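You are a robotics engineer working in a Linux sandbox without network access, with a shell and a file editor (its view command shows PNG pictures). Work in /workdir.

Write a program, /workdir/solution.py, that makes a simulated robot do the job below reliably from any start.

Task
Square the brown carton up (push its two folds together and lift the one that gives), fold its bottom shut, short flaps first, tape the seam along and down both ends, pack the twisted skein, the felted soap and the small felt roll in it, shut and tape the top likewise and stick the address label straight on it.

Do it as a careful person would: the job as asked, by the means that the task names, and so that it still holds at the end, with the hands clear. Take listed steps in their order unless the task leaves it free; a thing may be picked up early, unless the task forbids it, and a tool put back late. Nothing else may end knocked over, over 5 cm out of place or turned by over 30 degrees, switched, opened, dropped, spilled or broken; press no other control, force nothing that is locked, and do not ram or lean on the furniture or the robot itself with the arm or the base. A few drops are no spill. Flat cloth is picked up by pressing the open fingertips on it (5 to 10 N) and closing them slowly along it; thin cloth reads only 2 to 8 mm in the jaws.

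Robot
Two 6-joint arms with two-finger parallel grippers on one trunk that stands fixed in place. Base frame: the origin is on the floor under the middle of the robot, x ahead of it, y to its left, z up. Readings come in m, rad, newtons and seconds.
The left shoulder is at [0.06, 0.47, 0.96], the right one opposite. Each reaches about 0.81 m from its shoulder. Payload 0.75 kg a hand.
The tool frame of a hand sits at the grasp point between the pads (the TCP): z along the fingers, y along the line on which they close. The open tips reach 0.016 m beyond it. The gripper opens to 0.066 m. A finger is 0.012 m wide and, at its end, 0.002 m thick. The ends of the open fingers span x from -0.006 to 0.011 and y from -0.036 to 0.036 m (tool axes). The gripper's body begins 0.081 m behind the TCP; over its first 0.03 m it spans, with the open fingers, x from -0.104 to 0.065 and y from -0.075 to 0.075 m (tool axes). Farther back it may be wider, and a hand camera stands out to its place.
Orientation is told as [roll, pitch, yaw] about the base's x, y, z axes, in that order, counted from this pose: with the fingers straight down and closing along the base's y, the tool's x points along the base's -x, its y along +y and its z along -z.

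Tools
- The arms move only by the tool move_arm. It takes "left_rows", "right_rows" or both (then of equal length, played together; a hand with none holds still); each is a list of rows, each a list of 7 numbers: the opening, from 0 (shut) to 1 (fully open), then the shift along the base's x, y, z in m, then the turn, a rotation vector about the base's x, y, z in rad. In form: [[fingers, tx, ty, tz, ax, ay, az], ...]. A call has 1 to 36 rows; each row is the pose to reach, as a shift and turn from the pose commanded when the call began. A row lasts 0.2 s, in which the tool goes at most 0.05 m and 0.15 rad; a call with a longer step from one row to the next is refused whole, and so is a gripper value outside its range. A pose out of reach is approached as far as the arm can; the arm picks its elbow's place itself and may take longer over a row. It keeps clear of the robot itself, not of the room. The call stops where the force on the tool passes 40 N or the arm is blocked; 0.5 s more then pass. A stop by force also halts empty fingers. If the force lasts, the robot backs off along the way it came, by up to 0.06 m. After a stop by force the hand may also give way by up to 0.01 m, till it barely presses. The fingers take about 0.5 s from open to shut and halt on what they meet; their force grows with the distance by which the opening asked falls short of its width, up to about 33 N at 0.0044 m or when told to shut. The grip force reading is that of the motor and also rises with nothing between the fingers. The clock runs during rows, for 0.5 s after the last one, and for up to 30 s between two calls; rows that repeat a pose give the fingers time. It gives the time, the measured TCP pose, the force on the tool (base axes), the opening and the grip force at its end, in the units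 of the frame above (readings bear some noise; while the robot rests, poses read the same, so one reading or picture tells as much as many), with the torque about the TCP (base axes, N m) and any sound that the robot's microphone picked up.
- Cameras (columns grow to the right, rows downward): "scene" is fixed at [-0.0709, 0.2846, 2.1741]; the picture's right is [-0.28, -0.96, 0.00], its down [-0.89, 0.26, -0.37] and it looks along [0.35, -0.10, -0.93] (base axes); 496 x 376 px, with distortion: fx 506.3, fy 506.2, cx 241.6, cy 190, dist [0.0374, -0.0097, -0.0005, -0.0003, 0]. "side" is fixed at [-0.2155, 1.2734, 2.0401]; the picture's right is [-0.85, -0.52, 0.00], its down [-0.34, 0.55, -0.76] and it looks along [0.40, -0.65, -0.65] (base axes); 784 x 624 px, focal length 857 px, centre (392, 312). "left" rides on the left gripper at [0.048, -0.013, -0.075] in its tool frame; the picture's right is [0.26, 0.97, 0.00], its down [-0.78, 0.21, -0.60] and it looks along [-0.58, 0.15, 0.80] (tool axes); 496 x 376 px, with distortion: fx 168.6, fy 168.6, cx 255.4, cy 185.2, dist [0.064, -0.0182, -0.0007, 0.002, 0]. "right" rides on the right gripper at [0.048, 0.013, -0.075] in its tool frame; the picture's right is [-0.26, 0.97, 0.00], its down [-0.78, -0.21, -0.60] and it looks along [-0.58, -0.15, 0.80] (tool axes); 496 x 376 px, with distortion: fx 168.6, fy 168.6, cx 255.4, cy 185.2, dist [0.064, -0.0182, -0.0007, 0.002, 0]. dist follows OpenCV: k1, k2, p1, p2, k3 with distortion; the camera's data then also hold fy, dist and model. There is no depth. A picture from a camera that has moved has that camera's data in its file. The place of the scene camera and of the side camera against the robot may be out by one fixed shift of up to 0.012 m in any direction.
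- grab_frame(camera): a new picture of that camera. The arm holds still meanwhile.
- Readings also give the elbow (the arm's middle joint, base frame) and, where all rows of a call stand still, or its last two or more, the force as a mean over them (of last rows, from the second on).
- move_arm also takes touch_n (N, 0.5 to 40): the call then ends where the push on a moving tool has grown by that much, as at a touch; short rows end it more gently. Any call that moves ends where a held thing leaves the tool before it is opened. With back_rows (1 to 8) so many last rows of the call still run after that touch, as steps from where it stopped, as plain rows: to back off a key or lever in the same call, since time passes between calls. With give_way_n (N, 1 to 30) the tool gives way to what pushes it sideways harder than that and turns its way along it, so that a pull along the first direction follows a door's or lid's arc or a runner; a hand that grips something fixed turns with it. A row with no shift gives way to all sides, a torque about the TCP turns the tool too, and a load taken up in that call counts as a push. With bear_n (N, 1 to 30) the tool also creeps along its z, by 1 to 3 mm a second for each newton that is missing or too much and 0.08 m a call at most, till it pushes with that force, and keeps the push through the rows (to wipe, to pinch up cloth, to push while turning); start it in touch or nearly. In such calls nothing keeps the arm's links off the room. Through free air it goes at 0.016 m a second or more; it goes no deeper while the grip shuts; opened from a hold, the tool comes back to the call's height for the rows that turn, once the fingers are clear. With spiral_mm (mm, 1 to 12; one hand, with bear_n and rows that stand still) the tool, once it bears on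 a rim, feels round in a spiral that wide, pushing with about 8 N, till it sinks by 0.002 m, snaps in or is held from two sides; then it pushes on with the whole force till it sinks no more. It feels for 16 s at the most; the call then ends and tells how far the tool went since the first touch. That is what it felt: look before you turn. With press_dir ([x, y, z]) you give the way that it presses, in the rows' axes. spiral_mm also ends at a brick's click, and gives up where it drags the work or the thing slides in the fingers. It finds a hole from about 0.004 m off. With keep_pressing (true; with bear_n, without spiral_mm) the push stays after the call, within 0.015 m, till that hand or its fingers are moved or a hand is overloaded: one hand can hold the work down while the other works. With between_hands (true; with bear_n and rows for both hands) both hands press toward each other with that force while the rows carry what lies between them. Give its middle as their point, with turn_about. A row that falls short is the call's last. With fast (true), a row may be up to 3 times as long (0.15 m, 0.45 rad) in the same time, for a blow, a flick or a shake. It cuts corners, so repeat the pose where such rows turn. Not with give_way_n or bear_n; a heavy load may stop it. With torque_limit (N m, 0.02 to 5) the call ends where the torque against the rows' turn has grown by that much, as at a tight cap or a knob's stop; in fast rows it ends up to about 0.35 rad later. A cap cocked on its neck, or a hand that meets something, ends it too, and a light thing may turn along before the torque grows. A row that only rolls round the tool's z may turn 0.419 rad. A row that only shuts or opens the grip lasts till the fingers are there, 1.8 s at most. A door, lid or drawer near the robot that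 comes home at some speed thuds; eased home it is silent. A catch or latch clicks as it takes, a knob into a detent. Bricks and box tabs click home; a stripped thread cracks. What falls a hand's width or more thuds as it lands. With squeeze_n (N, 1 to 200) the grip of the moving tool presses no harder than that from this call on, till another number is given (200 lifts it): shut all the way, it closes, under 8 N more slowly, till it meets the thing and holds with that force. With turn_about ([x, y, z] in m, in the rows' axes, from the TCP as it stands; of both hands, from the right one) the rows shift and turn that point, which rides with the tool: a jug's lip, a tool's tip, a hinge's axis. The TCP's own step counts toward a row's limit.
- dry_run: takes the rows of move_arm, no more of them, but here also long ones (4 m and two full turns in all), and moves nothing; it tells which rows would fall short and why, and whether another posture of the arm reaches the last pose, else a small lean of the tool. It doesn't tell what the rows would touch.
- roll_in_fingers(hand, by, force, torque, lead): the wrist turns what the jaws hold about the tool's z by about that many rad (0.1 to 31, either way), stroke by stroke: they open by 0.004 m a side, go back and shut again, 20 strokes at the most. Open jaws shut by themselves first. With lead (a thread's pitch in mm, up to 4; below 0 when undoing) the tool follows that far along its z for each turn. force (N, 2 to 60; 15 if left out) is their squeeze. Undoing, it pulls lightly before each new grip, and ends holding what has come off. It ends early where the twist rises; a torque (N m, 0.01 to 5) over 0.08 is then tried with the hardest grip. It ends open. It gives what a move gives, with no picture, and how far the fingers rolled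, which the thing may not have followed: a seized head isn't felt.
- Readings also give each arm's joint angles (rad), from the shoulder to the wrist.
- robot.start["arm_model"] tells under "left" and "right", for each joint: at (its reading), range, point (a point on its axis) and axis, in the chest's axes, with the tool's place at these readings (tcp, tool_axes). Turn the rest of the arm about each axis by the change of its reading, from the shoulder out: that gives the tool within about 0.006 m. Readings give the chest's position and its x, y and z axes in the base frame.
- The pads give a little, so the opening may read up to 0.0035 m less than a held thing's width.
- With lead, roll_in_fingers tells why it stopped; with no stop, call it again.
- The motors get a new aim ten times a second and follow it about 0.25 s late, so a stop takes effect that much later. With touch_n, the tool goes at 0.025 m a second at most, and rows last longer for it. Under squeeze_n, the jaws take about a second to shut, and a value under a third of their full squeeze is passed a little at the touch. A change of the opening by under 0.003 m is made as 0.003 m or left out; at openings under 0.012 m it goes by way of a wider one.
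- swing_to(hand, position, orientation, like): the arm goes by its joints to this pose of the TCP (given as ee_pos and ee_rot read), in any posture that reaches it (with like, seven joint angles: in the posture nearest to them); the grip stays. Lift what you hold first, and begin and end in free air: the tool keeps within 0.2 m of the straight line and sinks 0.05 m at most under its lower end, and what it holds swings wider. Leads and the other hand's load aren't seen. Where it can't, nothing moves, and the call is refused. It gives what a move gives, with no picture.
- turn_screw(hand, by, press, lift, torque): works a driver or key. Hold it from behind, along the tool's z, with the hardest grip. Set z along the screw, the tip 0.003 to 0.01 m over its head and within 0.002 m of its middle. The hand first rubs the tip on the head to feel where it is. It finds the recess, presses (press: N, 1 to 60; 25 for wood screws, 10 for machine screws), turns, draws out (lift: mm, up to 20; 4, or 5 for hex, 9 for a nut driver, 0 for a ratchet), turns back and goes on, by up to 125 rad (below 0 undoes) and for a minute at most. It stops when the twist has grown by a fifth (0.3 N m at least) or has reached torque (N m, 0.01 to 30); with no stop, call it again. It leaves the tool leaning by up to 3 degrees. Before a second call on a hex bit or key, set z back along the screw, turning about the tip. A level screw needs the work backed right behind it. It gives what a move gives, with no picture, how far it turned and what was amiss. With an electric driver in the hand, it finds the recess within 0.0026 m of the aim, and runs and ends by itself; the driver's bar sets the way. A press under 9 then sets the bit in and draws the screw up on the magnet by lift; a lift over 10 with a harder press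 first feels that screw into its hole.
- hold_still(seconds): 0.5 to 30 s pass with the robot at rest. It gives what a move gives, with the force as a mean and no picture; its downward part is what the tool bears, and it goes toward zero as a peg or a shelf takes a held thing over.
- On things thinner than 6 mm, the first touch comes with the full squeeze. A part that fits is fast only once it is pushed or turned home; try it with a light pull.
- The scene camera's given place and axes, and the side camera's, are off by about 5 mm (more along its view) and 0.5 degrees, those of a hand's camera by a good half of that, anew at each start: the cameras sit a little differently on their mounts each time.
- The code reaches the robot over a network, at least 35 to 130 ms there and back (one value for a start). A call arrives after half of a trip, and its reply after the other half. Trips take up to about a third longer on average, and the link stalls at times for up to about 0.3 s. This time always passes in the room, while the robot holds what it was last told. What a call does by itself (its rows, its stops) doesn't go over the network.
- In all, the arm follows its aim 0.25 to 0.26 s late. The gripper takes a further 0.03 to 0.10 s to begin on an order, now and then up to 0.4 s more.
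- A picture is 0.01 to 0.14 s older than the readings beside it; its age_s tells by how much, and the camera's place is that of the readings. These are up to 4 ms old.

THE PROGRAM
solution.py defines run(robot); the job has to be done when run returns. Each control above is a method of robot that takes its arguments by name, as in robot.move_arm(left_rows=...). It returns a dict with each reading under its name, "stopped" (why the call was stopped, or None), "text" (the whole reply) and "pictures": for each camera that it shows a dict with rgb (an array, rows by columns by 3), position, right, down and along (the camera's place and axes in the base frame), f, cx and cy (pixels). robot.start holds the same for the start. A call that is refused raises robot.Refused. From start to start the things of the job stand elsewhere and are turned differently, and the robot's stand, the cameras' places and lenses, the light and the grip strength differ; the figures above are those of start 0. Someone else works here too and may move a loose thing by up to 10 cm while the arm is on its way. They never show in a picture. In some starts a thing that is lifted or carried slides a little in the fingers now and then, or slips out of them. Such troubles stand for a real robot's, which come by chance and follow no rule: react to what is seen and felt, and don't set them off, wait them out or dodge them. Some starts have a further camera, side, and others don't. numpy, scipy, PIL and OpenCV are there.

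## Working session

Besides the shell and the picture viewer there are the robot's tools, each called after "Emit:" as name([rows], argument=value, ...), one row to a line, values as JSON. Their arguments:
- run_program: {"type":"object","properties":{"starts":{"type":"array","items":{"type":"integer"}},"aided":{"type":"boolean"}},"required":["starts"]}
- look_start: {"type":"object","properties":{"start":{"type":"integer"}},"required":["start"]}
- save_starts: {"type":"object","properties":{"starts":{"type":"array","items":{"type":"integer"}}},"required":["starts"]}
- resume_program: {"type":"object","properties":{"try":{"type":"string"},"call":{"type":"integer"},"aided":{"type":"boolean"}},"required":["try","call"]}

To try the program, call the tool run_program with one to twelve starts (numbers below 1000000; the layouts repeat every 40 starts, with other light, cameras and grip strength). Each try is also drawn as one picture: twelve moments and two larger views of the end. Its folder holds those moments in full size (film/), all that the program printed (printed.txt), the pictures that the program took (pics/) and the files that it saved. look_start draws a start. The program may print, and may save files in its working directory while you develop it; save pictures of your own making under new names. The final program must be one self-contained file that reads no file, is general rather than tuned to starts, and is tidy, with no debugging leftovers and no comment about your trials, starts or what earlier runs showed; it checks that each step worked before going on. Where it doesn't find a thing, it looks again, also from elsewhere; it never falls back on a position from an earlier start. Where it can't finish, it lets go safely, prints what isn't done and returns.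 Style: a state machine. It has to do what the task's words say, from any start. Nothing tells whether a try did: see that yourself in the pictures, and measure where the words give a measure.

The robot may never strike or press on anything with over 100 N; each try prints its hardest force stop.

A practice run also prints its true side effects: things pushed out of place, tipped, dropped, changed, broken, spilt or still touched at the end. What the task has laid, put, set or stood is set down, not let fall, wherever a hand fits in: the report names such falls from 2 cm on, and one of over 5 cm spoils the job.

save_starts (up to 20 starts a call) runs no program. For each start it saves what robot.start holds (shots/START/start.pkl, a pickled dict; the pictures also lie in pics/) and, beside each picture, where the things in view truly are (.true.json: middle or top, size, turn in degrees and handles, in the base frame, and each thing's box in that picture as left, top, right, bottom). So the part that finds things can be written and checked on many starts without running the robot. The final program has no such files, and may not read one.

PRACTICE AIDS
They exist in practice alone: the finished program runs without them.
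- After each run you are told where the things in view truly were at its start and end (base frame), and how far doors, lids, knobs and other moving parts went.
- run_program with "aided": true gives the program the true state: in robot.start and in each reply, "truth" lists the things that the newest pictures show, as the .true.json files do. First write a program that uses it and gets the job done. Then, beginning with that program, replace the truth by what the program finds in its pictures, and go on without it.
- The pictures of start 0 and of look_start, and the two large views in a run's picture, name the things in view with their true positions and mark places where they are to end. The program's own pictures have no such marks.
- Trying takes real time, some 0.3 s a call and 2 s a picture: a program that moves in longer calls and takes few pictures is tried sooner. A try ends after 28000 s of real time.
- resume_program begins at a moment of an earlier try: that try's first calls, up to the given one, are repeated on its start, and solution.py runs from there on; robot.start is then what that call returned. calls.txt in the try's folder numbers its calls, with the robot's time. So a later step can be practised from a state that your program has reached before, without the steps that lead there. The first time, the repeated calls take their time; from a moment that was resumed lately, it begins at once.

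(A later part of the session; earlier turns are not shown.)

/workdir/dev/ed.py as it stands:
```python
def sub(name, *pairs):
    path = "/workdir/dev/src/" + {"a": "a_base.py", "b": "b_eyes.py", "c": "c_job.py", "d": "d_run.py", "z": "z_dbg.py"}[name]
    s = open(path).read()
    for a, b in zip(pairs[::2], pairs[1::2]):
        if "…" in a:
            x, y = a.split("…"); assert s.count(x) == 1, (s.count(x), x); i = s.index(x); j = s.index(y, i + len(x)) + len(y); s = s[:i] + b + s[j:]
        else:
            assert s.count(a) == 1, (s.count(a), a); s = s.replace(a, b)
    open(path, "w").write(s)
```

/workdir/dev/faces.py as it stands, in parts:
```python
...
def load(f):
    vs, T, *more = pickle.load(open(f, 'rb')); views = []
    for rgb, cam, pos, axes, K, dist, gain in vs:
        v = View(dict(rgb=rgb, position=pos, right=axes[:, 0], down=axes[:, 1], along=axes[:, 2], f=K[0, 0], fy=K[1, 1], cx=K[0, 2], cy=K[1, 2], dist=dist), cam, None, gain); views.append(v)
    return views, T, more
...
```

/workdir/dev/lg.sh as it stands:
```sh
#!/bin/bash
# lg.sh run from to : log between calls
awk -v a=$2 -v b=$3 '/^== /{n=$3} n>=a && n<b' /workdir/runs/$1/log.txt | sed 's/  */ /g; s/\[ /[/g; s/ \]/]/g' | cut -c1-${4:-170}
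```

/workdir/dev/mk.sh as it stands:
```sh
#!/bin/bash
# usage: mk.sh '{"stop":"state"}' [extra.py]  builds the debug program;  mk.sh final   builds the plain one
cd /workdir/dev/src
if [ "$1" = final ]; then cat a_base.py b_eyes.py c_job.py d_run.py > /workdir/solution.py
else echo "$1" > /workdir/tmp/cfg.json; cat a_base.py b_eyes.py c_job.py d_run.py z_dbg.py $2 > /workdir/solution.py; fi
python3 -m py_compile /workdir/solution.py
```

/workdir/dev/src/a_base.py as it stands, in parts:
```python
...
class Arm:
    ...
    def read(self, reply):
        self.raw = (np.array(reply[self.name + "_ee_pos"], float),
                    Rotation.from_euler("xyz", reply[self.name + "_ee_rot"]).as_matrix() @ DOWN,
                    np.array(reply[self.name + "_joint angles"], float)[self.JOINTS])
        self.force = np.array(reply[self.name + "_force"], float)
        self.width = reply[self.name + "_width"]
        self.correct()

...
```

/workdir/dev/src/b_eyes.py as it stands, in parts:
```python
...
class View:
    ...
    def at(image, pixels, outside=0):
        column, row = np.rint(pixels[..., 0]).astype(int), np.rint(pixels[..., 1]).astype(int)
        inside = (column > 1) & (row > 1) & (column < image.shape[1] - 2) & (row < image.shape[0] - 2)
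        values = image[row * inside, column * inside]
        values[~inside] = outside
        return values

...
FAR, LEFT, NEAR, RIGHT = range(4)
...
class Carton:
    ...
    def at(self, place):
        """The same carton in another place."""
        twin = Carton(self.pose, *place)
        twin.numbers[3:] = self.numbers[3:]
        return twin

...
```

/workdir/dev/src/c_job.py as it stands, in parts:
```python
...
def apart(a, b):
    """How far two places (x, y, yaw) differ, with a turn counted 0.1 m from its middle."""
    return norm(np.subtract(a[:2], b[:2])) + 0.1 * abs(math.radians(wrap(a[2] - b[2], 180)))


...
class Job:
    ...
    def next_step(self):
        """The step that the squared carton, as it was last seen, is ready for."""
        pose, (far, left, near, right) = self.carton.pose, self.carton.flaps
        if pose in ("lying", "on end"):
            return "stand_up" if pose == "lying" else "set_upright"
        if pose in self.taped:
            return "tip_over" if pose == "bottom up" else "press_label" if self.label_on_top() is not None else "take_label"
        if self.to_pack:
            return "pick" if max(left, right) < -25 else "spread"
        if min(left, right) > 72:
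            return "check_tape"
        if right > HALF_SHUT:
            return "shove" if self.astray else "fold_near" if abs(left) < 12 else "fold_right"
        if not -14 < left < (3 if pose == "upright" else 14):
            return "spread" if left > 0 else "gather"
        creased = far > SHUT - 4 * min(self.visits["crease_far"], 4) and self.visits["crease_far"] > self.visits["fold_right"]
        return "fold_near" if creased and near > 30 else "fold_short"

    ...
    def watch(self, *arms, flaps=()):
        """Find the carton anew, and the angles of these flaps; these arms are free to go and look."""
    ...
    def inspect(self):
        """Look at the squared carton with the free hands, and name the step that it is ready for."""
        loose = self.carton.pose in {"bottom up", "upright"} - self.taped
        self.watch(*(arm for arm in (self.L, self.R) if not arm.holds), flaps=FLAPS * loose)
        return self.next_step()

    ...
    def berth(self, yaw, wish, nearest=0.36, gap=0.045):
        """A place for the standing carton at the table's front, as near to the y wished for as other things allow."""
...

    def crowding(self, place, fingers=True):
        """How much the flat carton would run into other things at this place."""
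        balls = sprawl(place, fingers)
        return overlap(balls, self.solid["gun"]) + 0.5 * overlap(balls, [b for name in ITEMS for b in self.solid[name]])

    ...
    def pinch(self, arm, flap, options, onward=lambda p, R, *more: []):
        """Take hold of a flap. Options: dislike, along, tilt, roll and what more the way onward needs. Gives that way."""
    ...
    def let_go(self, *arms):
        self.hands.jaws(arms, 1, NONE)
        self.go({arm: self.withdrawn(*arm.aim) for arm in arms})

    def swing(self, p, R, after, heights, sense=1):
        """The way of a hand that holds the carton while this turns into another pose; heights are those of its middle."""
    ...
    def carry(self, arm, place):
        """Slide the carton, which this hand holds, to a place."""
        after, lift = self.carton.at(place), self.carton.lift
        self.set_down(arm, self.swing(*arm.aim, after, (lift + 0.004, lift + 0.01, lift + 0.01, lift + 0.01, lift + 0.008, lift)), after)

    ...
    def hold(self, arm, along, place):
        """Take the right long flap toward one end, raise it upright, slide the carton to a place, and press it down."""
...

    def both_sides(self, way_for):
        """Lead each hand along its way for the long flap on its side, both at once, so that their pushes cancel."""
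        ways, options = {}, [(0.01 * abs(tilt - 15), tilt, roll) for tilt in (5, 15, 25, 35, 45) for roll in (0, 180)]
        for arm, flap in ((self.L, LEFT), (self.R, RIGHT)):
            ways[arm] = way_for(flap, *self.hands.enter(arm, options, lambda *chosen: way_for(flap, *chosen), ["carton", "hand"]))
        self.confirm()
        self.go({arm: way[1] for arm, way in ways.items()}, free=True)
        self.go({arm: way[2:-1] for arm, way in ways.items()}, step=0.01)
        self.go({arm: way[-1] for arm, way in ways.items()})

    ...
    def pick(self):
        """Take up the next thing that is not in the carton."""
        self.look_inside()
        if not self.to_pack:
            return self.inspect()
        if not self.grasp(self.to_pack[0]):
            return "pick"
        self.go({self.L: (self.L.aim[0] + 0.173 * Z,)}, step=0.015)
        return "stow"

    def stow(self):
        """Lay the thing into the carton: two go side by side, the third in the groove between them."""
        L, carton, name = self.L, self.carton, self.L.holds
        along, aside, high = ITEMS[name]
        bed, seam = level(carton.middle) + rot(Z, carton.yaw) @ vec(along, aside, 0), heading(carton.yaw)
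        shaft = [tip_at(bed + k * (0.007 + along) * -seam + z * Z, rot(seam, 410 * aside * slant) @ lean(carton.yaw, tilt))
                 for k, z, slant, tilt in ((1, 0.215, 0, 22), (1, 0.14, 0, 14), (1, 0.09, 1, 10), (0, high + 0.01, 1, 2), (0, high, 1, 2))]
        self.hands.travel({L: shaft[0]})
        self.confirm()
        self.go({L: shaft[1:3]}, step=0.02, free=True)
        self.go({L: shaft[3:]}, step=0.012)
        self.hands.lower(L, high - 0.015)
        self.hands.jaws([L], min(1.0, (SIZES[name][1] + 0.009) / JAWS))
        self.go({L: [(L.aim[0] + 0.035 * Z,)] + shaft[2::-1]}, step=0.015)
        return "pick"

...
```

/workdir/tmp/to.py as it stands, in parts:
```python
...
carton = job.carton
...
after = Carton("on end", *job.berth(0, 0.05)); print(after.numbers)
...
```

Emit:
resume_program(try="158_start161", call=489, aided=true)

```text
start 161: the program ran to its end; ended at 894 s after 47 calls; force stops 0; side effects: none; picture: runs/164_start161/film.png
truly, at the start (base frame, m): brown carton middle [0.465, 0.11, 0.742], turned -90.0 degrees; twisted skein middle [0.337, 0.382, 0.758], turned -107.0 degrees; brown carton inside top [0.42, 0.11, 0.813], turned -90.0 degrees; felted soap middle [0.532, 0.296, 0.756], turned -39.0 degrees; small felt roll middle [0.535, 0.441, 0.759], turned 103.0 degrees; address label middle [0.495, -0.41, 0.815], turned -90.0 degrees; leaflet middle [0.684, 0.32, 0.887], turned -90.0 degrees; brown carton back bottom flap middle [0.379, -0.03, 0.751], turned to 0.0 degrees (shut 90.0, open 0.0); brown carton front bottom flap middle [0.379, 0.11, 0.742], turned to 0.0 degrees (shut 90.0, open 0.0); brown carton left bottom flap middle [0.383, 0.145, 0.748], turned to 0.0 degrees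 (shut 90.0, open 0.0); brown carton back wall middle [0.465, -0.03, 0.751], turned to 178.0 degrees (shut 90.0, open 0.0); brown carton left wall middle [0.465, 0.145, 0.748], turned to 2.0 degrees (shut 90.0, open 0.0); brown carton left top flap middle [0.547, 0.145, 0.748], turned to 0.0 degrees (shut 90.0, open 0.0); brown carton back top flap middle [0.551, -0.03, 0.751], turned to 0.0 degrees (shut 90.0, open 0.0); brown carton front top flap middle [0.551, 0.11, 0.742], turned to 0.0 degrees (shut 90.0, open 0.0); teal tape gun middle [0.489, -0.244, 0.769], turned 6.0 degrees
truly, at the end (base frame, m): brown carton middle [0.354, -0.054, 0.792], turned 151.0 degrees; twisted skein middle [0.342, -0.018, 0.766], turned -32.0 degrees; brown carton inside top [0.389, 0.009, 0.748], turned 151.0 degrees; felted soap middle [0.381, 0.05, 0.762], turned -28.0 degrees; small felt roll middle [0.359, 0.016, 0.785], turned 152.0 degrees; address label middle [0.37, -0.008, 0.845], turned -119.0 degrees; brown carton front top flap middle [0.371, -0.022, 0.843], turned to 90.3 degrees (shut 90.0, open 0.0); brown carton right top flap middle [0.324, 0.046, 0.839], turned to 90.0 degrees (shut 90.0, open 0.0); brown carton back top flap middle [0.4, 0.044, 0.843], turned to 90.3 degrees (shut 90.0, open 0.0); brown carton left top flap middle [0.448, -0.024, 0.839], turned to 90.0 degrees (shut 90.0, open 0.0); brown carton right wall middle [0.292, 0.062, 0.792], turned to 87.4 degrees (shut 90.0, open 0.0); brown carton back wall middle [0.417, 0.075, 0.792], turned to 92.6 degrees (shut 90.0, open 0.0); brown carton left wall middle [0.48, -0.04, 0.792], turned to 87.4 degrees (shut 90.0, open 0.0); teal tape gun middle [0.487, -0.254, 0.769], turned 6.0 degrees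; brown carton front bottom flap middle [0.371, -0.022, 0.742], turned to 90.0 degrees (shut 90.0, open 0.0); brown carton back bottom flap middle [0.4, 0.044, 0.742], turned to 90.0 degrees (shut 90.0, open 0.0)
truly, parts that move: brown carton back bottom flap turns from 90 (shut) to 0 (open) degrees: 0 at the start, 0 to 90.4 on the way, 90 at the end; brown carton front bottom flap turns from 90 (shut) to 0 (open) degrees: 0 at the start, -4.7 to 90.4 on the way, 90 at the end; brown carton left bottom flap turns from 90 (shut) to 0 (open) degrees: 0 at the start, -2.3 to 104.6 on the way, 89.7 at the end; brown carton back wall turns from 90 (shut) to 0 (open) degrees: 178 at the start, 45 to 178 on the way, 92.6 at the end; brown carton left wall turns from 90 (shut) to 0 (open) degrees: 2 at the start, 2 to 135 on the way, 87.4 at the end; brown carton left top flap turns from 90 (shut) to 0 (open) degrees: 0 at the start, -3.6 to 164 on the way, 90 at the end; brown carton back top flap turns from 90 (shut) to 0 (open) degrees: 0 at the start, -33.2 to 90.3 on the way, 90.3 at the end; brown carton front top flap turns from 90 (shut) to 0 (open) degrees: 0 at the start, -37 to 90.4 on the way, 90.3 at the end
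resumed 158_start161/state489.key take_label 0.001
take_label@489 stick_label@503 press_label@523 -> done
```

Emit:
resume_program(try="158_start156", call=476, aided=true)

```text
start 156: the program ran to its end; ended at 970 s after 103 calls; force stops 0; side effects: none; picture: runs/165_start156/film.png
truly, at the start (base frame, m): brown carton middle [0.419, 0.108, 0.742], turned -90.0 degrees; twisted skein middle [0.37, 0.472, 0.758], turned -126.0 degrees; brown carton inside top [0.374, 0.109, 0.813], turned -90.0 degrees; felted soap middle [0.417, 0.279, 0.756], turned 95.0 degrees; small felt roll middle [0.512, 0.407, 0.759], turned -46.0 degrees; address label middle [0.485, -0.424, 0.815], turned -94.0 degrees; brown carton back bottom flap middle [0.332, -0.031, 0.751], turned to 0.0 degrees (shut 90.0, open 0.0); brown carton back wall middle [0.418, -0.032, 0.751], turned to 178.0 degrees (shut 90.0, open 0.0); leaflet middle [0.657, 0.323, 0.887], turned -88.0 degrees; brown carton front bottom flap middle [0.333, 0.109, 0.742], turned to 0.0 degrees (shut 90.0, open 0.0); brown carton back top flap middle [0.504, -0.032, 0.751], turned to 0.0 degrees (shut 90.0, open 0.0); brown carton left bottom flap middle [0.337, 0.144, 0.748], turned to 0.0 degrees (shut 90.0, open 0.0); brown carton left wall middle [0.419, 0.143, 0.748], turned to 2.0 degrees (shut 90.0, open 0.0); brown carton front top flap middle [0.505, 0.108, 0.742], turned to 0.0 degrees (shut 90.0, open 0.0); brown carton left top flap middle [0.502, 0.143, 0.748], turned to 0.0 degrees (shut 90.0, open 0.0); teal tape gun middle [0.463, -0.277, 0.769], turned 0.0 degrees
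truly, at the end (base frame, m): brown carton middle [0.355, -0.055, 0.792], turned 152.0 degrees; twisted skein middle [0.341, -0.018, 0.766], turned -27.0 degrees; brown carton inside top [0.389, 0.008, 0.748], turned 152.0 degrees; felted soap middle [0.382, 0.048, 0.762], turned 151.0 degrees; small felt roll middle [0.354, 0.017, 0.788], turned -26.0 degrees; address label middle [0.373, -0.01, 0.846], turned -119.0 degrees; brown carton front top flap middle [0.372, -0.024, 0.843], turned to 90.3 degrees (shut 90.0, open 0.0); brown carton right top flap middle [0.324, 0.044, 0.839], turned to 90.0 degrees (shut 90.0, open 0.0); brown carton back top flap middle [0.4, 0.043, 0.843], turned to 90.3 degrees (shut 90.0, open 0.0); brown carton left top flap middle [0.448, -0.026, 0.839], turned to 90.7 degrees (shut 90.0, open 0.0); brown carton right wall middle [0.292, 0.06, 0.792], turned to 87.2 degrees (shut 90.0, open 0.0); brown carton back wall middle [0.417, 0.074, 0.792], turned to 92.8 degrees (shut 90.0, open 0.0); brown carton left wall middle [0.48, -0.041, 0.792], turned to 87.2 degrees (shut 90.0, open 0.0); brown carton front bottom flap middle [0.372, -0.024, 0.742], turned to 90.0 degrees (shut 90.0, open 0.0); teal tape gun middle [0.464, -0.288, 0.769], turned -1.0 degrees; brown carton back bottom flap middle [0.4, 0.043, 0.742], turned to 90.0 degrees (shut 90.0, open 0.0)
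truly, parts that move: brown carton back bottom flap turns from 90 (shut) to 0 (open) degrees: 0 at the start, 0 to 90.4 on the way, 90 at the end; brown carton back wall turns from 90 (shut) to 0 (open) degrees: 178 at the start, 45 to 178 on the way, 92.8 at the end; brown carton front bottom flap turns from 90 (shut) to 0 (open) degrees: 0 at the start, -4.3 to 90.7 on the way, 90 at the end; brown carton back top flap turns from 90 (shut) to 0 (open) degrees: 0 at the start, -35 to 90.4 on the way, 90.3 at the end; brown carton left bottom flap turns from 90 (shut) to 0 (open) degrees: 0 at the start, -1.8 to 103.8 on the way, 89.7 at the end; brown carton left wall turns from 90 (shut) to 0 (open) degrees: 2 at the start, 2 to 135 on the way, 87.2 at the end; brown carton front top flap turns from 90 (shut) to 0 (open) degrees: 0 at the start, -38.1 to 90.4 on the way, 90.3 at the end; brown carton left top flap turns from 90 (shut) to 0 (open) degrees: 0 at the start, -2.5 to 160.5 on the way, 90.7 at the end
resumed 158_start156/state476.key tape 0.001
tape@476 put_gun@521 check_tape@526 take_label@537 stick_label@547 press_label@566 -> done
```

```bash
cd /workdir && cat runs/158_start163/printed.txt | cut -c1-900; grep -n "FIT\|REACH\|TROUBLE\|^==" runs/158_start163/log.txt | awk -F: '$2 ~ /./' | sed -n '/set_upright/,/gather/p' | cut -d: -f2- | cut -c1-130
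```

```text
  FIT 221 on  0.354 0.052 1 sh-2 q0.83 -3,6,1@-2/-1 -3,1,3@-1/1 ? -3,1,-2@7/5
stow: the carton has been moved
  REACH stow:2155 left short 0.040 to [ 0.37  -0.082  0.845] q [ 1.09  0.95  0.78 -0.11  1.14  1.35]
  REACH stow:2159 left short 0.051 to [ 0.349 -0.041  0.954] q [ 1.18  0.88  0.58 -0.38  1.61  1.36]
stow: the carton has been moved
  tape [0.48 0.47 0.46 0.47 0.48 0.52 0.23 0.58 0.53 0.64 0.62]
take_label: right hand out of reach, approached as far as the arm can: row 2 (row 2: the arm would meet the robot's body; short by 0.017 m and 0.017 rad)
survey@0 make_room@31 square@31 inspect_lying@52 stand_up@56 short@70 crease_far@89 near@103 right@126 left@132 take_gun@139 right_gun@147 tape@152 put_gun@191 check_tape@197 tip_over@207 set_upright@221 spread@235 pick@247 stow@267 recover@271 inspect@280 pick@284 stow@296 pick@308 stow@320 pick@333 stow@346 recover@350 inspect@358 pick@362 stow@373 pick@384 gather@390 short@402 crease_far@427 near@441 right@464 left@470 take_gun@477 right_gun@488 tape@493 put_gun@533 check_tape@538 take_label@550 recover@556 inspect@562 take_label@571 stick_label@586 press_label@614 -> done
== set_upright 221
  FIT 225 on  0.353 0.052 1 sh1 q0.83 -4,6,1@-0/-1 -3,2,-1@3/1 -3,-3,0@2/0 -4,1,2@7/5
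  FIT 235 upr 0.360 0.041 9 sh3 q0.89 -0,2,-0@0/-1 -1,2,-0@-0/-0 -0,1,-0@1/0 0,1,-0@5/5
== spread 235
  FIT 240 upr 0.359 0.040 9 sh4 q0.87 -1,1,-0@-0/-1 -3,0,-0@-0/-0 -1,-0,-0@1/0 1,0,-0@6/5
  FIT 247 upr 0.354 0.042 9 sh3 q0.93 -0,0,-0@-1/-1 -1,1,-0@-34/-34 -1,1,-0@0/0 -0,1,-0@-37/-36
== pick 247
== stow 267
  FIT 271 upr 0.373 -0.049 12 sh3 q0.88 -2,2,-0@-1/-1 -2,1,-0@-33/-34 -2,1,-0@-1/0 -0,1,-0@-37/-36
  TROUBLE the carton has been moved
== recover 271
== inspect 280
  FIT 284 upr 0.373 -0.050 12 sh2 q0.91 -1,0,-0@-0/-1 -1,1,-0@-34/-34 -1,1,-0@0/0 -1,0,-0@-36/-36
== pick 284
== stow 296
  FIT 300 upr 0.373 -0.050 12 sh2 q0.86 -2,1,-0@0/-1 -1,1,-0@-36/-34 -2,1,-0@0/0 -1,0,-0@-36/-36
  REACH stow:2155 left short 0.040 to [ 0.37  -0.082  0.845] q [ 1.09  0.95  0.78 -0.11  1.14  1.35]
  REACH stow:2159 left short 0.051 to [ 0.349 -0.041  0.954] q [ 1.18  0.88  0.58 -0.38  1.61  1.36]
== pick 308
== stow 320
  FIT 324 upr 0.374 -0.051 12 sh2 q0.81 -1,1,-0@-0/-1 -1,0,-0@-35/-34 -1,-0,-0@0/0 -1,0,-0@-35/-36
  REACH stow:2155 left short 0.016 to [ 0.351 -0.012  0.843] q [ 1.1   1.05  0.58 -0.22  1.67  1.29]
  REACH stow:2156 left short 0.017 to [ 0.336 -0.016  0.805] q [ 1.08  1.11  0.58 -0.09  1.64  1.29]
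  REACH stow:2159 left short 0.016 to [ 0.355 -0.025  0.97 ] q [ 1.16  0.79  0.69 -0.38  1.58  1.35]
== pick 333
== stow 346
  FIT 350 upr 0.368 -0.031 12 sh2 q0.85 -2,1,-0@-0/-1 -3,0,-0@-35/-34 -2,-1,-0@1/0 -1,-0,-0@-36/-36
  TROUBLE the carton has been moved
== recover 350
  REACH free_hands:1259 left short 0.008 to [0.326 0.01  1.077] q [ 1.18  0.65  0.58 -0.39  1.83  1.27]
== inspect 358
  FIT 362 upr 0.369 -0.031 12 sh3 q0.92 -1,1,-0@0/-1 -2,1,-0@-34/-34 -1,0,-0@1/0 -0,0,-0@-37/-36
== pick 362
== stow 373
  FIT 377 upr 0.368 -0.031 12 sh3 q0.81 -1,1,-0@-0/-1 -2,1,-0@-35/-34 -1,0,-0@0/0 0,1,-0@-36/-36
  REACH stow:2159 left short 0.007 to [ 0.355 -0.034  0.967] q [ 1.17  0.85  0.58 -0.38  1.63  1.33]
== pick 384
  FIT 390 upr 0.369 -0.031 12 sh3 q0.91 -1,1,-0@-0/-1 -1,1,-0@-34/-34 -1,1,-0@1/0 -0,0,-0@-37/-36
== gather 390
```

```bash
cd /workdir && python3 - <<'E'
exec(open('/workdir/dev/ed.py').read())
sub("c", '''        if self.to_pack:
            return "pick" if max(left, right) < -25 else "spread"
''', '''        if self.to_pack and apart(self.carton.numbers, self.packing_berth()) > 0.035 + 0.015 * self.visits["fetch"]:
            return "fetch"
        if self.to_pack:
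            return "pick" if max(left, right) < -25 else "spread"
''',
'''    def crowding(self, place, fingers=True):''', '''    def packing_berth(self):
        return self.berth(np.clip(self.carton.yaw, -20, 10), self.packing_y)

    def crowding(self, place, fingers=True):''',
'''    def both_sides(self, way_for):''', '''    def fetch(self):
        """Slide an open carton that has been moved back to where the left hand reaches into it."""
        self.hold(self.R, -0.035, self.packing_berth())
        self.let_go(self.R)
        return self.inspect()

    def both_sides(self, way_for):''')
E
dev/mk.sh '{"max":8,"lines":2,"stop":"gather"}'; dev/lg.sh 158_start163 550 555 200; dev/lg.sh 158_start163 571 572 200
```

```text
== take_label 550
 choose right [-60.0, 90.0, 180.0] [1. 0.5 2.1 2.6 -1.7 0.8] 2.85
 [551 949s travel:547] r [0.472 -0.167 1.274] e[0 2 1] r0 F[6 2 2] w0.0464
 [552 flip right] None
 [553 957s travel:552] r [0.242 -0.366 0.868] e[-1 -1 -1] r0 F[0 0 2] w0.0464
 spot label [0.296 -0.442 -21.11] 0.83 err [-3. 1.] 4
 FAR right hand row 2 (row 2: the arm would meet the robot's body; short by 0.017 m and 0.017 rad)
 TROUBLE right hand out of reach, approached as far as the arm can: row 2 (row 2: the arm would meet the robot's body; short by 0.017 m and 0.017 rad)
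 [556 958s reach_for:1315] r [0.242 -0.382 0.837] e[0 0 0] r0 F[0 2 2] w0.0464
 ^ raised in reach_for:1315
== take_label 571
 choose right [60.0, -90.0, 180.0] [1.1 0.5 2.1 2.6 -1.7 -2.4] 3.25
 [572 980s travel:547] r [0.391 -0.044 1.029] e[-1 -1 -1] r0 F[0 0 2] w0.0464
 [573 flip right] None
 [574 986s travel:552] r [0.243 -0.375 0.87] e[-1 -2 1] r0 F[0 -1 1] w0.0464
 spot label [0.298 -0.444 -24.201] 0.82 err [-1. -1.] 1
 [577 988s reach_for:1315] r [0.256 -0.39 0.819] e[0 1 0] r0 F[-2 -3 3] w0.0464
 label off [-6. 5. 1.] q0.76
 [579 989s settle:432] r [0.256 -0.392 0.818] e[1 -2 -1] r0 F[2 3 -6] w0.0464
 [580 989s settle:432] r [0.255 -0.391 0.82] e[-1 0 1] r0 F[0 -1 -4] w0.0464
 [581 990s settle:432] r [0.257 -0.39 0.819] e[1 1 0] r0 F[-2 -3 3] w0.0464
 label off [-6. 5. 1.] q0.76
 [583 992s take_label:2209] r [0.26 -0.424 0.819] e[-1 0 -2] r0 F[3 4 -4] w0.0464
 [584 993s jaws:421] r [0.262 -0.426 0.825] e[2 -1 4] r2 F[2 1 9] w0.0004
 [585 996s take_label:2215] r [0.263 -0.421 0.907] e[0 -1 -2] r0 F[-1 0 -4] w0.0
 label off [-1. -2. 2.] q0.02
```

Emit:
resume_program(try="158_start163", call=280, aided=true)

```text
start 163: the program ran to its end; ended at 1061 s after 345 calls; force stops 0; side effects: none; picture: runs/166_start163/film.png
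truly, at the start (base frame, m): brown carton middle [0.375, 0.128, 0.742], turned -95.0 degrees; twisted skein middle [0.245, 0.292, 0.758], turned 50.0 degrees; brown carton inside top [0.33, 0.131, 0.813], turned -95.0 degrees; felted soap middle [0.353, 0.356, 0.756], turned 91.0 degrees; small felt roll middle [0.455, 0.315, 0.759], turned 129.0 degrees; address label middle [0.299, -0.443, 0.815], turned -115.0 degrees; brown carton back bottom flap middle [0.277, -0.005, 0.751], turned to 0.0 degrees (shut 90.0, open 0.0); brown carton back wall middle [0.364, -0.012, 0.751], turned to 178.0 degrees (shut 90.0, open 0.0); brown carton front bottom flap middle [0.289, 0.135, 0.742], turned to 0.0 degrees (shut 90.0, open 0.0); brown carton back top flap middle [0.45, -0.019, 0.751], turned to 0.0 degrees (shut 90.0, open 0.0); brown carton left bottom flap middle [0.295, 0.169, 0.748], turned to 0.0 degrees (shut 90.0, open 0.0); brown carton left wall middle [0.378, 0.163, 0.748], turned to 2.0 degrees (shut 90.0, open 0.0); leaflet middle [0.584, 0.32, 0.887], turned -90.0 degrees; brown carton front top flap middle [0.461, 0.121, 0.742], turned to 0.0 degrees (shut 90.0, open 0.0); brown carton left top flap middle [0.46, 0.156, 0.748], turned to 0.0 degrees (shut 90.0, open 0.0); teal tape gun middle [0.451, -0.232, 0.769], turned 23.0 degrees
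truly, at the end (base frame, m): brown carton middle [0.387, -0.062, 0.792], turned -169.0 degrees; twisted skein middle [0.353, -0.041, 0.766], turned 6.0 degrees; brown carton inside top [0.373, 0.008, 0.748], turned -169.0 degrees; felted soap middle [0.34, 0.031, 0.762], turned -170.0 degrees; small felt roll middle [0.346, -0.006, 0.791], turned 9.0 degrees; address label middle [0.299, -0.443, 0.815], turned -115.0 degrees; brown carton back top flap middle [0.348, 0.1, 0.87], turned to -40.6 degrees (shut 90.0, open 0.0); brown carton front top flap middle [0.392, -0.084, 0.871], turned to -38.7 degrees (shut 90.0, open 0.0); brown carton right top flap middle [0.265, -0.014, 0.875], turned to 0.1 degrees (shut 90.0, open 0.0); brown carton left top flap middle [0.475, 0.029, 0.875], turned to -1.1 degrees (shut 90.0, open 0.0); brown carton back wall middle [0.353, 0.077, 0.792], turned to 92.6 degrees (shut 90.0, open 0.0); brown carton right wall middle [0.265, -0.014, 0.792], turned to 87.4 degrees (shut 90.0, open 0.0); teal tape gun middle [0.458, -0.24, 0.769], turned 16.0 degrees; brown carton left wall middle [0.475, 0.029, 0.792], turned to 87.4 degrees (shut 90.0, open 0.0); brown carton back bottom flap middle [0.36, 0.042, 0.742], turned to 90.0 degrees (shut 90.0, open 0.0); brown carton front bottom flap middle [0.38, -0.027, 0.742], turned to 90.0 degrees (shut 90.0, open 0.0)
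truly, parts that move: brown carton back bottom flap turns from 90 (shut) to 0 (open) degrees: 0 at the start, 0 to 90.4 on the way, 90 at the end; brown carton back wall turns from 90 (shut) to 0 (open) degrees: 178 at the start, 45 to 178 on the way, 92.6 at the end; brown carton front bottom flap turns from 90 (shut) to 0 (open) degrees: 0 at the start, -4.2 to 90.7 on the way, 90 at the end; brown carton back top flap turns from 90 (shut) to 0 (open) degrees: 0 at the start, -56.8 to 1.9 on the way, -40.6 at the end; brown carton left bottom flap turns from 90 (shut) to 0 (open) degrees: 0 at the start, -1.5 to 106 on the way, 89.7 at the end; brown carton left wall turns from 90 (shut) to 0 (open) degrees: 2 at the start, 2 to 135 on the way, 87.4 at the end; brown carton front top flap turns from 90 (shut) to 0 (open) degrees: 0 at the start, -39.1 to 18.7 on the way, -38.7 at the end; brown carton left top flap turns from 90 (shut) to 0 (open) degrees: 0 at the start, -1.7 to 0 on the way, -1.1 at the end
resumed 158_start163/state280.key inspect 0.001
stow: the carton has been moved
stow: the carton has been moved
stow: the carton has been moved
stow: the carton has been moved
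inspect@280 fetch@284 spread@308 pick@320 stow@334 recover@338 inspect@347 fetch@351 spread@375 pick@387 stow@397 recover@401 inspect@410 fetch@414 spread@438 pick@450 stow@463 recover@467 inspect@476 fetch@480 spread@504 pick@516 stow@529 recover@533 inspect@542 pick@546 stow@557 pick@569 stow@582 pick@595 stow@608 pick@619 gather@625 -> gather
```

```bash
cd /workdir && dev/lg.sh 166_start163 320 337 190; grep "FIT\|^==" runs/166_start163/log.txt | cut -c1-44 | tr '\n' '|' | sed 's/  FIT//g; s/upr //g'
```

```text
== pick 320
 [321 540s travel:554] l [0.348 0.038 0.944] e[0 1 2] r0 F[-5 9 -2] w0.0659
 choose left [0.0, -8.0] [0.8 0.1 2.1 0.2 0.9 1.6] 0.60
 [324 552s travel:554] l [0.26 0.197 0.849] e[0 1 -1] r0 F[1 -1 3] w0.0601
 spot skein [0.259 0.196 46.604] 0.82 err [-1. 1.] -0
 [327 553s reach_for:1319] l [0.261 0.194 0.792] e[2 -1 2] r0 F[1 0 6] w0.0601
 spot skein [0.26 0.196 47.271] 0.79 err [0. 1.] 0
 [329 554s settle:434] l [0.259 0.197 0.788] e[0 1 -2] r1 F[2 -1 5] w0.0601
 [330 555s settle:434] l [0.26 0.197 0.789] e[1 1 -1] r1 F[-1 2 -1] w0.0601
 [331 556s settle:434] l [0.258 0.196 0.79] e[-1 0 0] r0 F[0 1 -4] w0.0601
 [332 557s grasp:2139] l [0.256 0.196 0.745] e[-3 0 -2] r1 F[1 0 4] w0.0601
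 [333 559s jaws:423] l [0.257 0.196 0.744] e[-3 0 -3] r0 F[0 1 4] w0.0371
 [334 562s pick:2156] l [0.257 0.197 0.917] e[-2 1 -3] r1 F[1 -1 -6] w0.0371
== stow 334
 [335 566s travel:554] l [0.35 0.005 0.955] e[-6 1 0] r1 F[-5 11 -3] w0.0371
 fit 338 upright 0.360 0.034 10 sh-3 q0.53 ? ? ? ? 0s
 fit 338 upright 0.370 0.005 -5 sh8 q0.55 -7,19,-0@1/-1 ? ? ? 1s
 fit 338 upright 0.378 -0.046 13 sh3 q0.87 -1,1,-0@-1/-1 -2,1,-0@-36/-37 -1,1,-0@-1/0 0,2,-0@-39/-39 1s
 FIT 338 upr 0.378 -0.046 13 sh3 q0.87 -1,1,-0@-1/-1 -2,1,-0@-36/-37 -1,1,-0@-1/0 0,2,-0@-39/-39
 TROUBLE the carton has been moved
== inspect 280| 284 0.374 -0.050 12 sh3 q0.92 -1,0|== fetch 284| 290 0.373 -0.050 12 sh3 q0.91 -2,1| 300 0.361 0.036 10 sh2 q0.90 -2,1,| 308 0.362 0.036 10 sh3 q0.93 -0,1,|== spread 308| 313 0.362 0.037 10 sh3 q0.90 -1,2,| 320 0.358 0.038 8 sh3 q0.93 -1,0,-|== pick 320|== stow 334| 338 0.378 -0.046 13 sh3 q0.87 -1,1|== recover 338|== inspect 347| 351 0.378 -0.046 12 sh3 q0.92 -0,0|== fetch 351| 357 0.378 -0.046 13 sh3 q0.90 -1,1| 367 0.359 0.039 11 sh3 q0.86 -2,0,| 375 0.361 0.040 10 sh3 q0.92 -0,1,|== spread 375| 380 0.360 0.040 10 sh3 q0.92 -1,1,| 387 0.357 0.040 9 sh3 q0.93 -1,0,-|== pick 387|== stow 397| 401 0.379 -0.038 13 sh3 q0.86 -0,1|== recover 401|== inspect 410| 414 0.380 -0.038 12 sh3 q0.92 0,1,|== fetch 414| 420 0.379 -0.037 13 sh3 q0.90 -1,2| 430 0.362 0.035 10 sh2 q0.88 -3,1,| 438 0.363 0.036 10 sh3 q0.91 -1,0,|== spread 438| 443 0.363 0.036 10 sh3 q0.91 -1,1,| 450 0.360 0.036 8 sh3 q0.91 -0,0,-|== pick 450|== stow 463| 467 0.380 -0.039 13 sh3 q0.88 -1,2|== recover 467|== inspect 476| 480 0.381 -0.039 13 sh3 q0.92 -0,1|== fetch 480| 486 0.380 -0.038 13 sh3 q0.91 -1,2| 496 0.360 0.033 10 sh3 q0.87 -2,-0| 504 0.362 0.033 10 sh3 q0.92 -1,0,|== spread 504| 509 0.361 0.034 10 sh3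 q0.92 -1,1,| 516 0.359 0.034 8 sh3 q0.92 0,-0,-|== pick 516|== stow 529| 533 0.371 0.003 12 sh3 q0.88 -1,1,|== recover 533|== inspect 542| 546 0.371 0.003 11 sh3 q0.91 -0,0,|== pick 546|== stow 557| 561 0.371 0.003 12 sh3 q0.87 -0,0,|== pick 569|== stow 582| 586 0.370 0.003 12 sh3 q0.82 -1,1,|== pick 595|== stow 608| 612 0.369 0.008 12 sh3 q0.86 -1,1,|== pick 619| 625 0.370 0.008 12 sh3 q0.91 -0,1,|== gather 625|
```

```bash
cd /workdir && python3 - <<'E'
import pickle, cv2, numpy as np
for n in (338,401,533,561):
    v=pickle.load(open(f'runs/166_start163/fit{n}.pkl','rb'))
    print(n,v[1].get('twisted skein'))
v=pickle.load(open('runs/166_start163/fit338.pkl','rb'))
cv2.imwrite('tmp/a.png',np.hstack([cv2.resize(x[0][:,:,::-1],(496,376)) for x in v[0][:3]]))
E
dev/lg.sh 166_start163 557 558 190
```

```text
338 {'name': 'twisted skein', 'centre': [0.346, 0.003, 0.969], 'size': [0.15, 0.038, 0.037], 'yaw': 8.0, 'tilt': 30, 'foot_top_z': [0.916, 1.022], 'n': 338}
401 {'name': 'twisted skein', 'centre': [0.349, 0.005, 0.966], 'size': [0.15, 0.038, 0.037], 'yaw': -170.0, 'tilt': 18, 'foot_top_z': [0.925, 1.007], 'n': 401}
533 {'name': 'twisted skein', 'centre': [0.349, -0.001, 0.965], 'size': [0.15, 0.038, 0.037], 'yaw': 8.0, 'tilt': 30, 'foot_top_z': [0.912, 1.018], 'n': 533}
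561 {'name': 'twisted skein', 'centre': [0.365, -0.026, 0.968], 'size': [0.15, 0.038, 0.037], 'yaw': 12.0, 'tilt': 18, 'foot_top_z': [0.928, 1.009], 'n': 561}
== stow 557
 [558 948s travel:554] l [0.368 -0.025 0.956] e[-2 4 2] r0 F[-6 12 -3] w0.0371
 fit 561 upright 0.371 0.003 12 sh3 q0.87 -0,0,-0@0/-1 -1,0,-0@-40/-41 -1,1,-0@-0/0 0,1,-0@-38/-39 0s
 FIT 561 upr 0.371 0.003 12 sh3 q0.87 -0,0,-0@0/-1 -1,0,-0@-40/-41 -1,1,-0@-0/0 0,1,-0@-38/-39
 [562 952s stow:2168] l [0.37 -0.033 0.822] e[-1 -1 -8] r1 F[8 -12 -3] w0.0371
 [563 953s stow:2169] l [0.352 -0.036 0.785] e[-1 -1 2] r1 F[2 -1 2] w0.0371
 [564 954s lower:448] l [0.352 -0.036 0.777] e[-1 -1 1] r1 F[-1 0 2] w0.0371
 [565 955s lower:448] l [0.353 -0.036 0.769] e[-1 0 0] r0 F[-2 4 1] w0.0371
 [566 956s lower:448] l [0.352 -0.034 0.764] e[-1 1 2] r0 F[-2 4 2] w0.0371
 [567 956s lower:448] l [0.353 -0.034 0.759] e[-1 1 4] r0 F[-2 3 2] w0.0371
 [568 958s jaws:423] l [0.352 -0.035 0.757] e[-1 0 2] r0 F[-3 4 2] w0.0472
 [569 962s stow:2172] l [0.371 -0.031 0.955] e[1 -2 1] r1 F[7 -16 3] w0.0472
 REACH stow:2172 left short 0.003 to [0.364 -0.03 0.969] q [1.15 0.85 0.58 -0.37 1.62 1.31]
```

View /workdir/tmp/a.png

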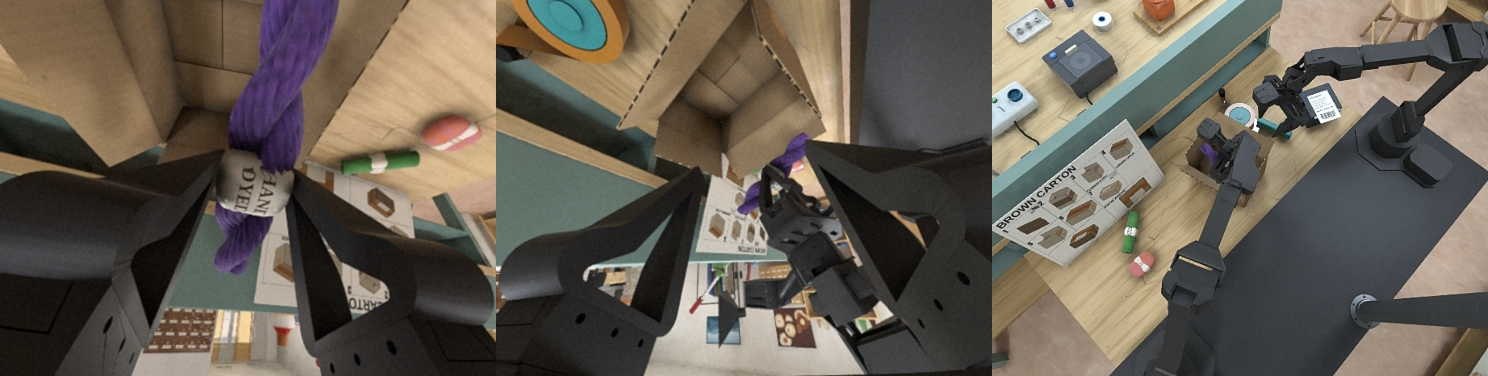

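```bash
cd /workdir && python3 - <<'E'
exec(open('/workdir/dev/ed.py').read())
sub("c", "(self.L.aim[0] + 0.173 * Z,)", "(self.L.aim[0] + 0.215 * Z,)", "((1, 0.215, 0, 22), (1, 0.14, 0, 14)", "((1, 0.228, 0, 22), (1, 0.14, 0, 14)")
E
dev/mk.sh '{"max":8,"lines":2,"stop":"gather"}'; grep -l "stow: the carton has been moved" runs/1[2-5]*/printed.txt | tr '\n' ' '; grep -h "carton has been moved" runs/1[2-5]*/printed.txt | sort | uniq -c
```

```text
runs/158_start163/printed.txt       3 fold_short: the carton has been moved
      2 stow: the carton has been moved
```

Emit:
resume_program(try="158_start163", call=280, aided=true)

```text
start 163: the program ran to its end; ended at 1069 s after 343 calls; force stops 0; side effects: twisted skein was let fall 3 cm into its place; picture: runs/167_start163/film.png
truly, at the start (base frame, m): brown carton middle [0.375, 0.128, 0.742], turned -95.0 degrees; twisted skein middle [0.245, 0.292, 0.758], turned 50.0 degrees; brown carton inside top [0.33, 0.131, 0.813], turned -95.0 degrees; felted soap middle [0.353, 0.356, 0.756], turned 91.0 degrees; small felt roll middle [0.455, 0.315, 0.759], turned 129.0 degrees; address label middle [0.299, -0.443, 0.815], turned -115.0 degrees; brown carton back bottom flap middle [0.277, -0.005, 0.751], turned to 0.0 degrees (shut 90.0, open 0.0); brown carton back wall middle [0.364, -0.012, 0.751], turned to 178.0 degrees (shut 90.0, open 0.0); brown carton front bottom flap middle [0.289, 0.135, 0.742], turned to 0.0 degrees (shut 90.0, open 0.0); brown carton back top flap middle [0.45, -0.019, 0.751], turned to 0.0 degrees (shut 90.0, open 0.0); brown carton left bottom flap middle [0.295, 0.169, 0.748], turned to 0.0 degrees (shut 90.0, open 0.0); brown carton left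 wall middle [0.378, 0.163, 0.748], turned to 2.0 degrees (shut 90.0, open 0.0); leaflet middle [0.584, 0.32, 0.887], turned -90.0 degrees; brown carton front top flap middle [0.461, 0.121, 0.742], turned to 0.0 degrees (shut 90.0, open 0.0); brown carton left top flap middle [0.46, 0.156, 0.748], turned to 0.0 degrees (shut 90.0, open 0.0); teal tape gun middle [0.451, -0.232, 0.769], turned 23.0 degrees
truly, at the end (base frame, m): brown carton middle [0.395, -0.094, 0.792], turned -168.0 degrees; twisted skein middle [0.36, -0.072, 0.766], turned -166.0 degrees; brown carton inside top [0.38, -0.024, 0.748], turned -168.0 degrees; felted soap middle [0.344, -0.002, 0.762], turned -167.0 degrees; small felt roll middle [0.35, -0.039, 0.789], turned 16.0 degrees; address label middle [0.299, -0.443, 0.815], turned -115.0 degrees; brown carton back top flap middle [0.354, 0.067, 0.87], turned to -40.0 degrees (shut 90.0, open 0.0); brown carton front top flap middle [0.399, -0.116, 0.871], turned to -38.3 degrees (shut 90.0, open 0.0); brown carton right top flap middle [0.272, -0.047, 0.875], turned to 0.1 degrees (shut 90.0, open 0.0); brown carton left top flap middle [0.482, -0.002, 0.875], turned to -1.0 degrees (shut 90.0, open 0.0); brown carton back wall middle [0.359, 0.045, 0.792], turned to 92.6 degrees (shut 90.0, open 0.0); brown carton right wall middle [0.272, -0.047, 0.792], turned to 87.4 degrees (shut 90.0, open 0.0); teal tape gun middle [0.458, -0.24, 0.769], turned 16.0 degrees; brown carton left wall middle [0.481, -0.003, 0.792], turned to 87.4 degrees (shut 90.0, open 0.0); brown carton back bottom flap middle [0.366, 0.01, 0.742], turned to 90.0 degrees (shut 90.0, open 0.0); brown carton front bottom flap middle [0.387, -0.06, 0.742], turned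 to 90.0 degrees (shut 90.0, open 0.0)
truly, parts that move: brown carton back bottom flap turns from 90 (shut) to 0 (open) degrees: 0 at the start, 0 to 90.3 on the way, 90 at the end; brown carton back wall turns from 90 (shut) to 0 (open) degrees: 178 at the start, 92.6 to 178 on the way, 92.6 at the end; brown carton front bottom flap turns from 90 (shut) to 0 (open) degrees: 0 at the start, 0 to 90.2 on the way, 90 at the end; brown carton back top flap turns from 90 (shut) to 0 (open) degrees: 0 at the start, -57.5 to 0 on the way, -40 at the end; brown carton left bottom flap turns from 90 (shut) to 0 (open) degrees: 0 at the start, 0 to 89.9 on the way, 89.7 at the end; brown carton left wall turns from 90 (shut) to 0 (open) degrees: 2 at the start, 2 to 87.4 on the way, 87.4 at the end; brown carton front top flap turns from 90 (shut) to 0 (open) degrees: 0 at the start, -38.9 to 0 on the way, -38.3 at the end; brown carton left top flap turns from 90 (shut) to 0 (open) degrees: 0 at the start, -1.2 to 0 on the way, -1 at the end
resumed 166_start163/state280.key inspect 0.000
stow: the carton has been moved
stow: the carton has been moved
stow: the carton has been moved
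stow: the carton has been moved
  REACH stow:2168 left short 0.032 to [ 0.379 -0.068  0.845] q [ 1.07  0.91  0.86 -0.12  1.1   1.36]
  REACH stow:2172 left short 0.048 to [ 0.358 -0.03   0.967] q [ 1.16  0.85  0.58 -0.38  1.64  1.35]
inspect@280 fetch@284 spread@308 pick@320 stow@333 recover@337 inspect@345 fetch@349 spread@373 pick@385 stow@398 recover@402 inspect@412 fetch@416 spread@440 pick@452 stow@465 recover@469 inspect@478 fetch@482 spread@506 pick@518 stow@531 recover@535 inspect@545 pick@549 stow@559 pick@568 stow@582 pick@595 stow@606 pick@617 gather@623 -> gather
```

```bash
cd /workdir && python3 - <<'E'
import pickle
for n in ('spot326','spot328','fit337'):
    v=pickle.load(open(f'runs/167_start163/{n}.pkl','rb'))
    print(n,{k[13:]:(t['centre'],t.get('now')) for k,t in v[1].items() if k in('brown carton back top flap','brown carton back wall')})
E
dev/lg.sh 167_start163 320 336 150; ls runs/167_start163/pics | grep png | head -60 | tr '\n' ' '
```

```text
spot326 {'back wall': ([0.344, 0.108, 0.792], 92.6), 'back top flap': ([0.341, 0.129, 0.871], -37.3)}
spot328 {'back wall': ([0.348, 0.094, 0.792], 92.6), 'back top flap': ([0.344, 0.122, 0.865], -52.5)}
fit337 {'back wall': ([0.36, 0.022, 0.792], 92.6), 'back top flap': ([0.356, 0.043, 0.872], -36.8)}
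== pick 320
 [321 541s travel:554] l [0.348 0.038 0.943] e[1 1 0] r0 F[-5 8 -2] w0.0659
 choose left [0.0, -8.0] [0.8 0.1 2.1 0.2 0.9 1.6] 0.64
 [324 552s travel:554] l [0.26 0.197 0.849] e[0 1 -1] r0 F[1 -1 3] w0.0601
 spot skein [0.259 0.196 46.587] 0.82 err [-1. 1.] -0
 [327 554s reach_for:1319] l [0.261 0.195 0.792] e[2 -1 2] r0 F[0 1 6] w0.0601
 spot skein [0.26 0.196 47.275] 0.80 err [0. 1.] 0
 [329 555s settle:434] l [0.259 0.197 0.788] e[0 1 -2] r1 F[2 0 5] w0.0601
 [330 555s settle:434] l [0.259 0.197 0.789] e[-1 1 -1] r0 F[-3 5 2] w0.0601
 [331 557s grasp:2139] l [0.255 0.196 0.745] e[-4 0 -2] r1 F[1 -1 3] w0.0601
 [332 559s jaws:423] l [0.255 0.196 0.744] e[-4 0 -3] r1 F[2 -1 7] w0.0371
 [333 563s pick:2156] l [0.258 0.196 0.958] e[-1 0 -4] r1 F[-1 0 -5] w0.0371
== stow 333
 [334 566s travel:554] l [0.353 0.005 0.966] e[-2 1 -2] r1 F[-5 10 -4] w0.0371
 fit 337 upright 0.360 0.035 9 sh-2 q0.53 ? ? ? ? 0s
 fit 337 upright 0.362 0.032 9 sh-2 q0.56 ? ? ? ? 1s
 fit 337 upright 0.378 -0.045 13 sh3 q0.88 -2,2,-0@-1/-1 -2,2,-0@-36/-37 -1,1,-0@-0/0 -1,1,-0@-39/-38 1s
 FIT 337 upr 0.378 -0.045 13 sh3 q0.88 -2,2,-0@-1/-1 -2,2,-0@-36/-37 -1,1,-0@-0/0 -1,1,-0@-39/-38
 TROUBLE the carton has been moved
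321_left.png 322_right.png 323_scene.png 327_left.png 328_right.png 329_scene.png 337_left.png 338_right.png 339_scene.png 345_left.png 346_right.png 347_scene.png 350_left.png 351_right.png 352_scene.png 357_left.png 358_right.png 359_scene.png 361_left.png 364_left.png 365_scene.png 367_left.png 374_left.png 375_right.png 376_scene.png 386_left.png 387_right.png 388_scene.png 392_left.png 393_right.png 394_scene.png 402_left.png 403_right.png 404_scene.png 410_left.png 411_right.png 412_scene.png 415_left.png 416_right.png 417_scene.png 422_left.png 423_right.png 424_scene.png 426_left.png 428_left.png 429_scene.png 431_left.png 439_left.png 440_right.png 441_scene.png 453_left.png 454_right.png 455_scene.png 459_left.png 460_right.png 461_scene.png 469_left.png 470_right.png 471_scene.png 477_left.png 
```

```bash
cd /workdir && python3 - <<'E'
exec(open('/workdir/dev/ed.py').read())
sub("c", "((1, 0.228, 0, 22)", "((1, 0.222, 0, 22)",
'''> 0.035 + 0.015 * self.visits["fetch"]:''', '''> 0.03 + 0.005 * self.visits["fetch"]:''',
'''            return "pick" if max(left, right) < -25 else "spread"''', '''            return "stow" if self.L.holds else "pick" if max(left, right) < -25 else "spread"''',
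'''        self.hold(self.R, -0.035, self.packing_berth())
''', '''        after = self.carton.at(self.packing_berth())
        options = [(0.02 * abs(tilt), 0, tilt, roll) for tilt in (-20, 0, 20, 40) for roll in (0, 180)]
        self.pinch(self.R, RIGHT, options, lambda p, R: self.swing(p, R, after, [after.lift] * 3))
        self.carry(self.R, after.numbers[:3])
''',
'''0.215 * Z,)}, step=0.015)
        return "stow"
''', '''0.215 * Z,)}, step=0.015)
        self.watch(self.R)
        return self.next_step()
''')
E
dev/mk.sh '{"max":8,"lines":2,"stop":"gather"}'
```

```text
(no output)
```

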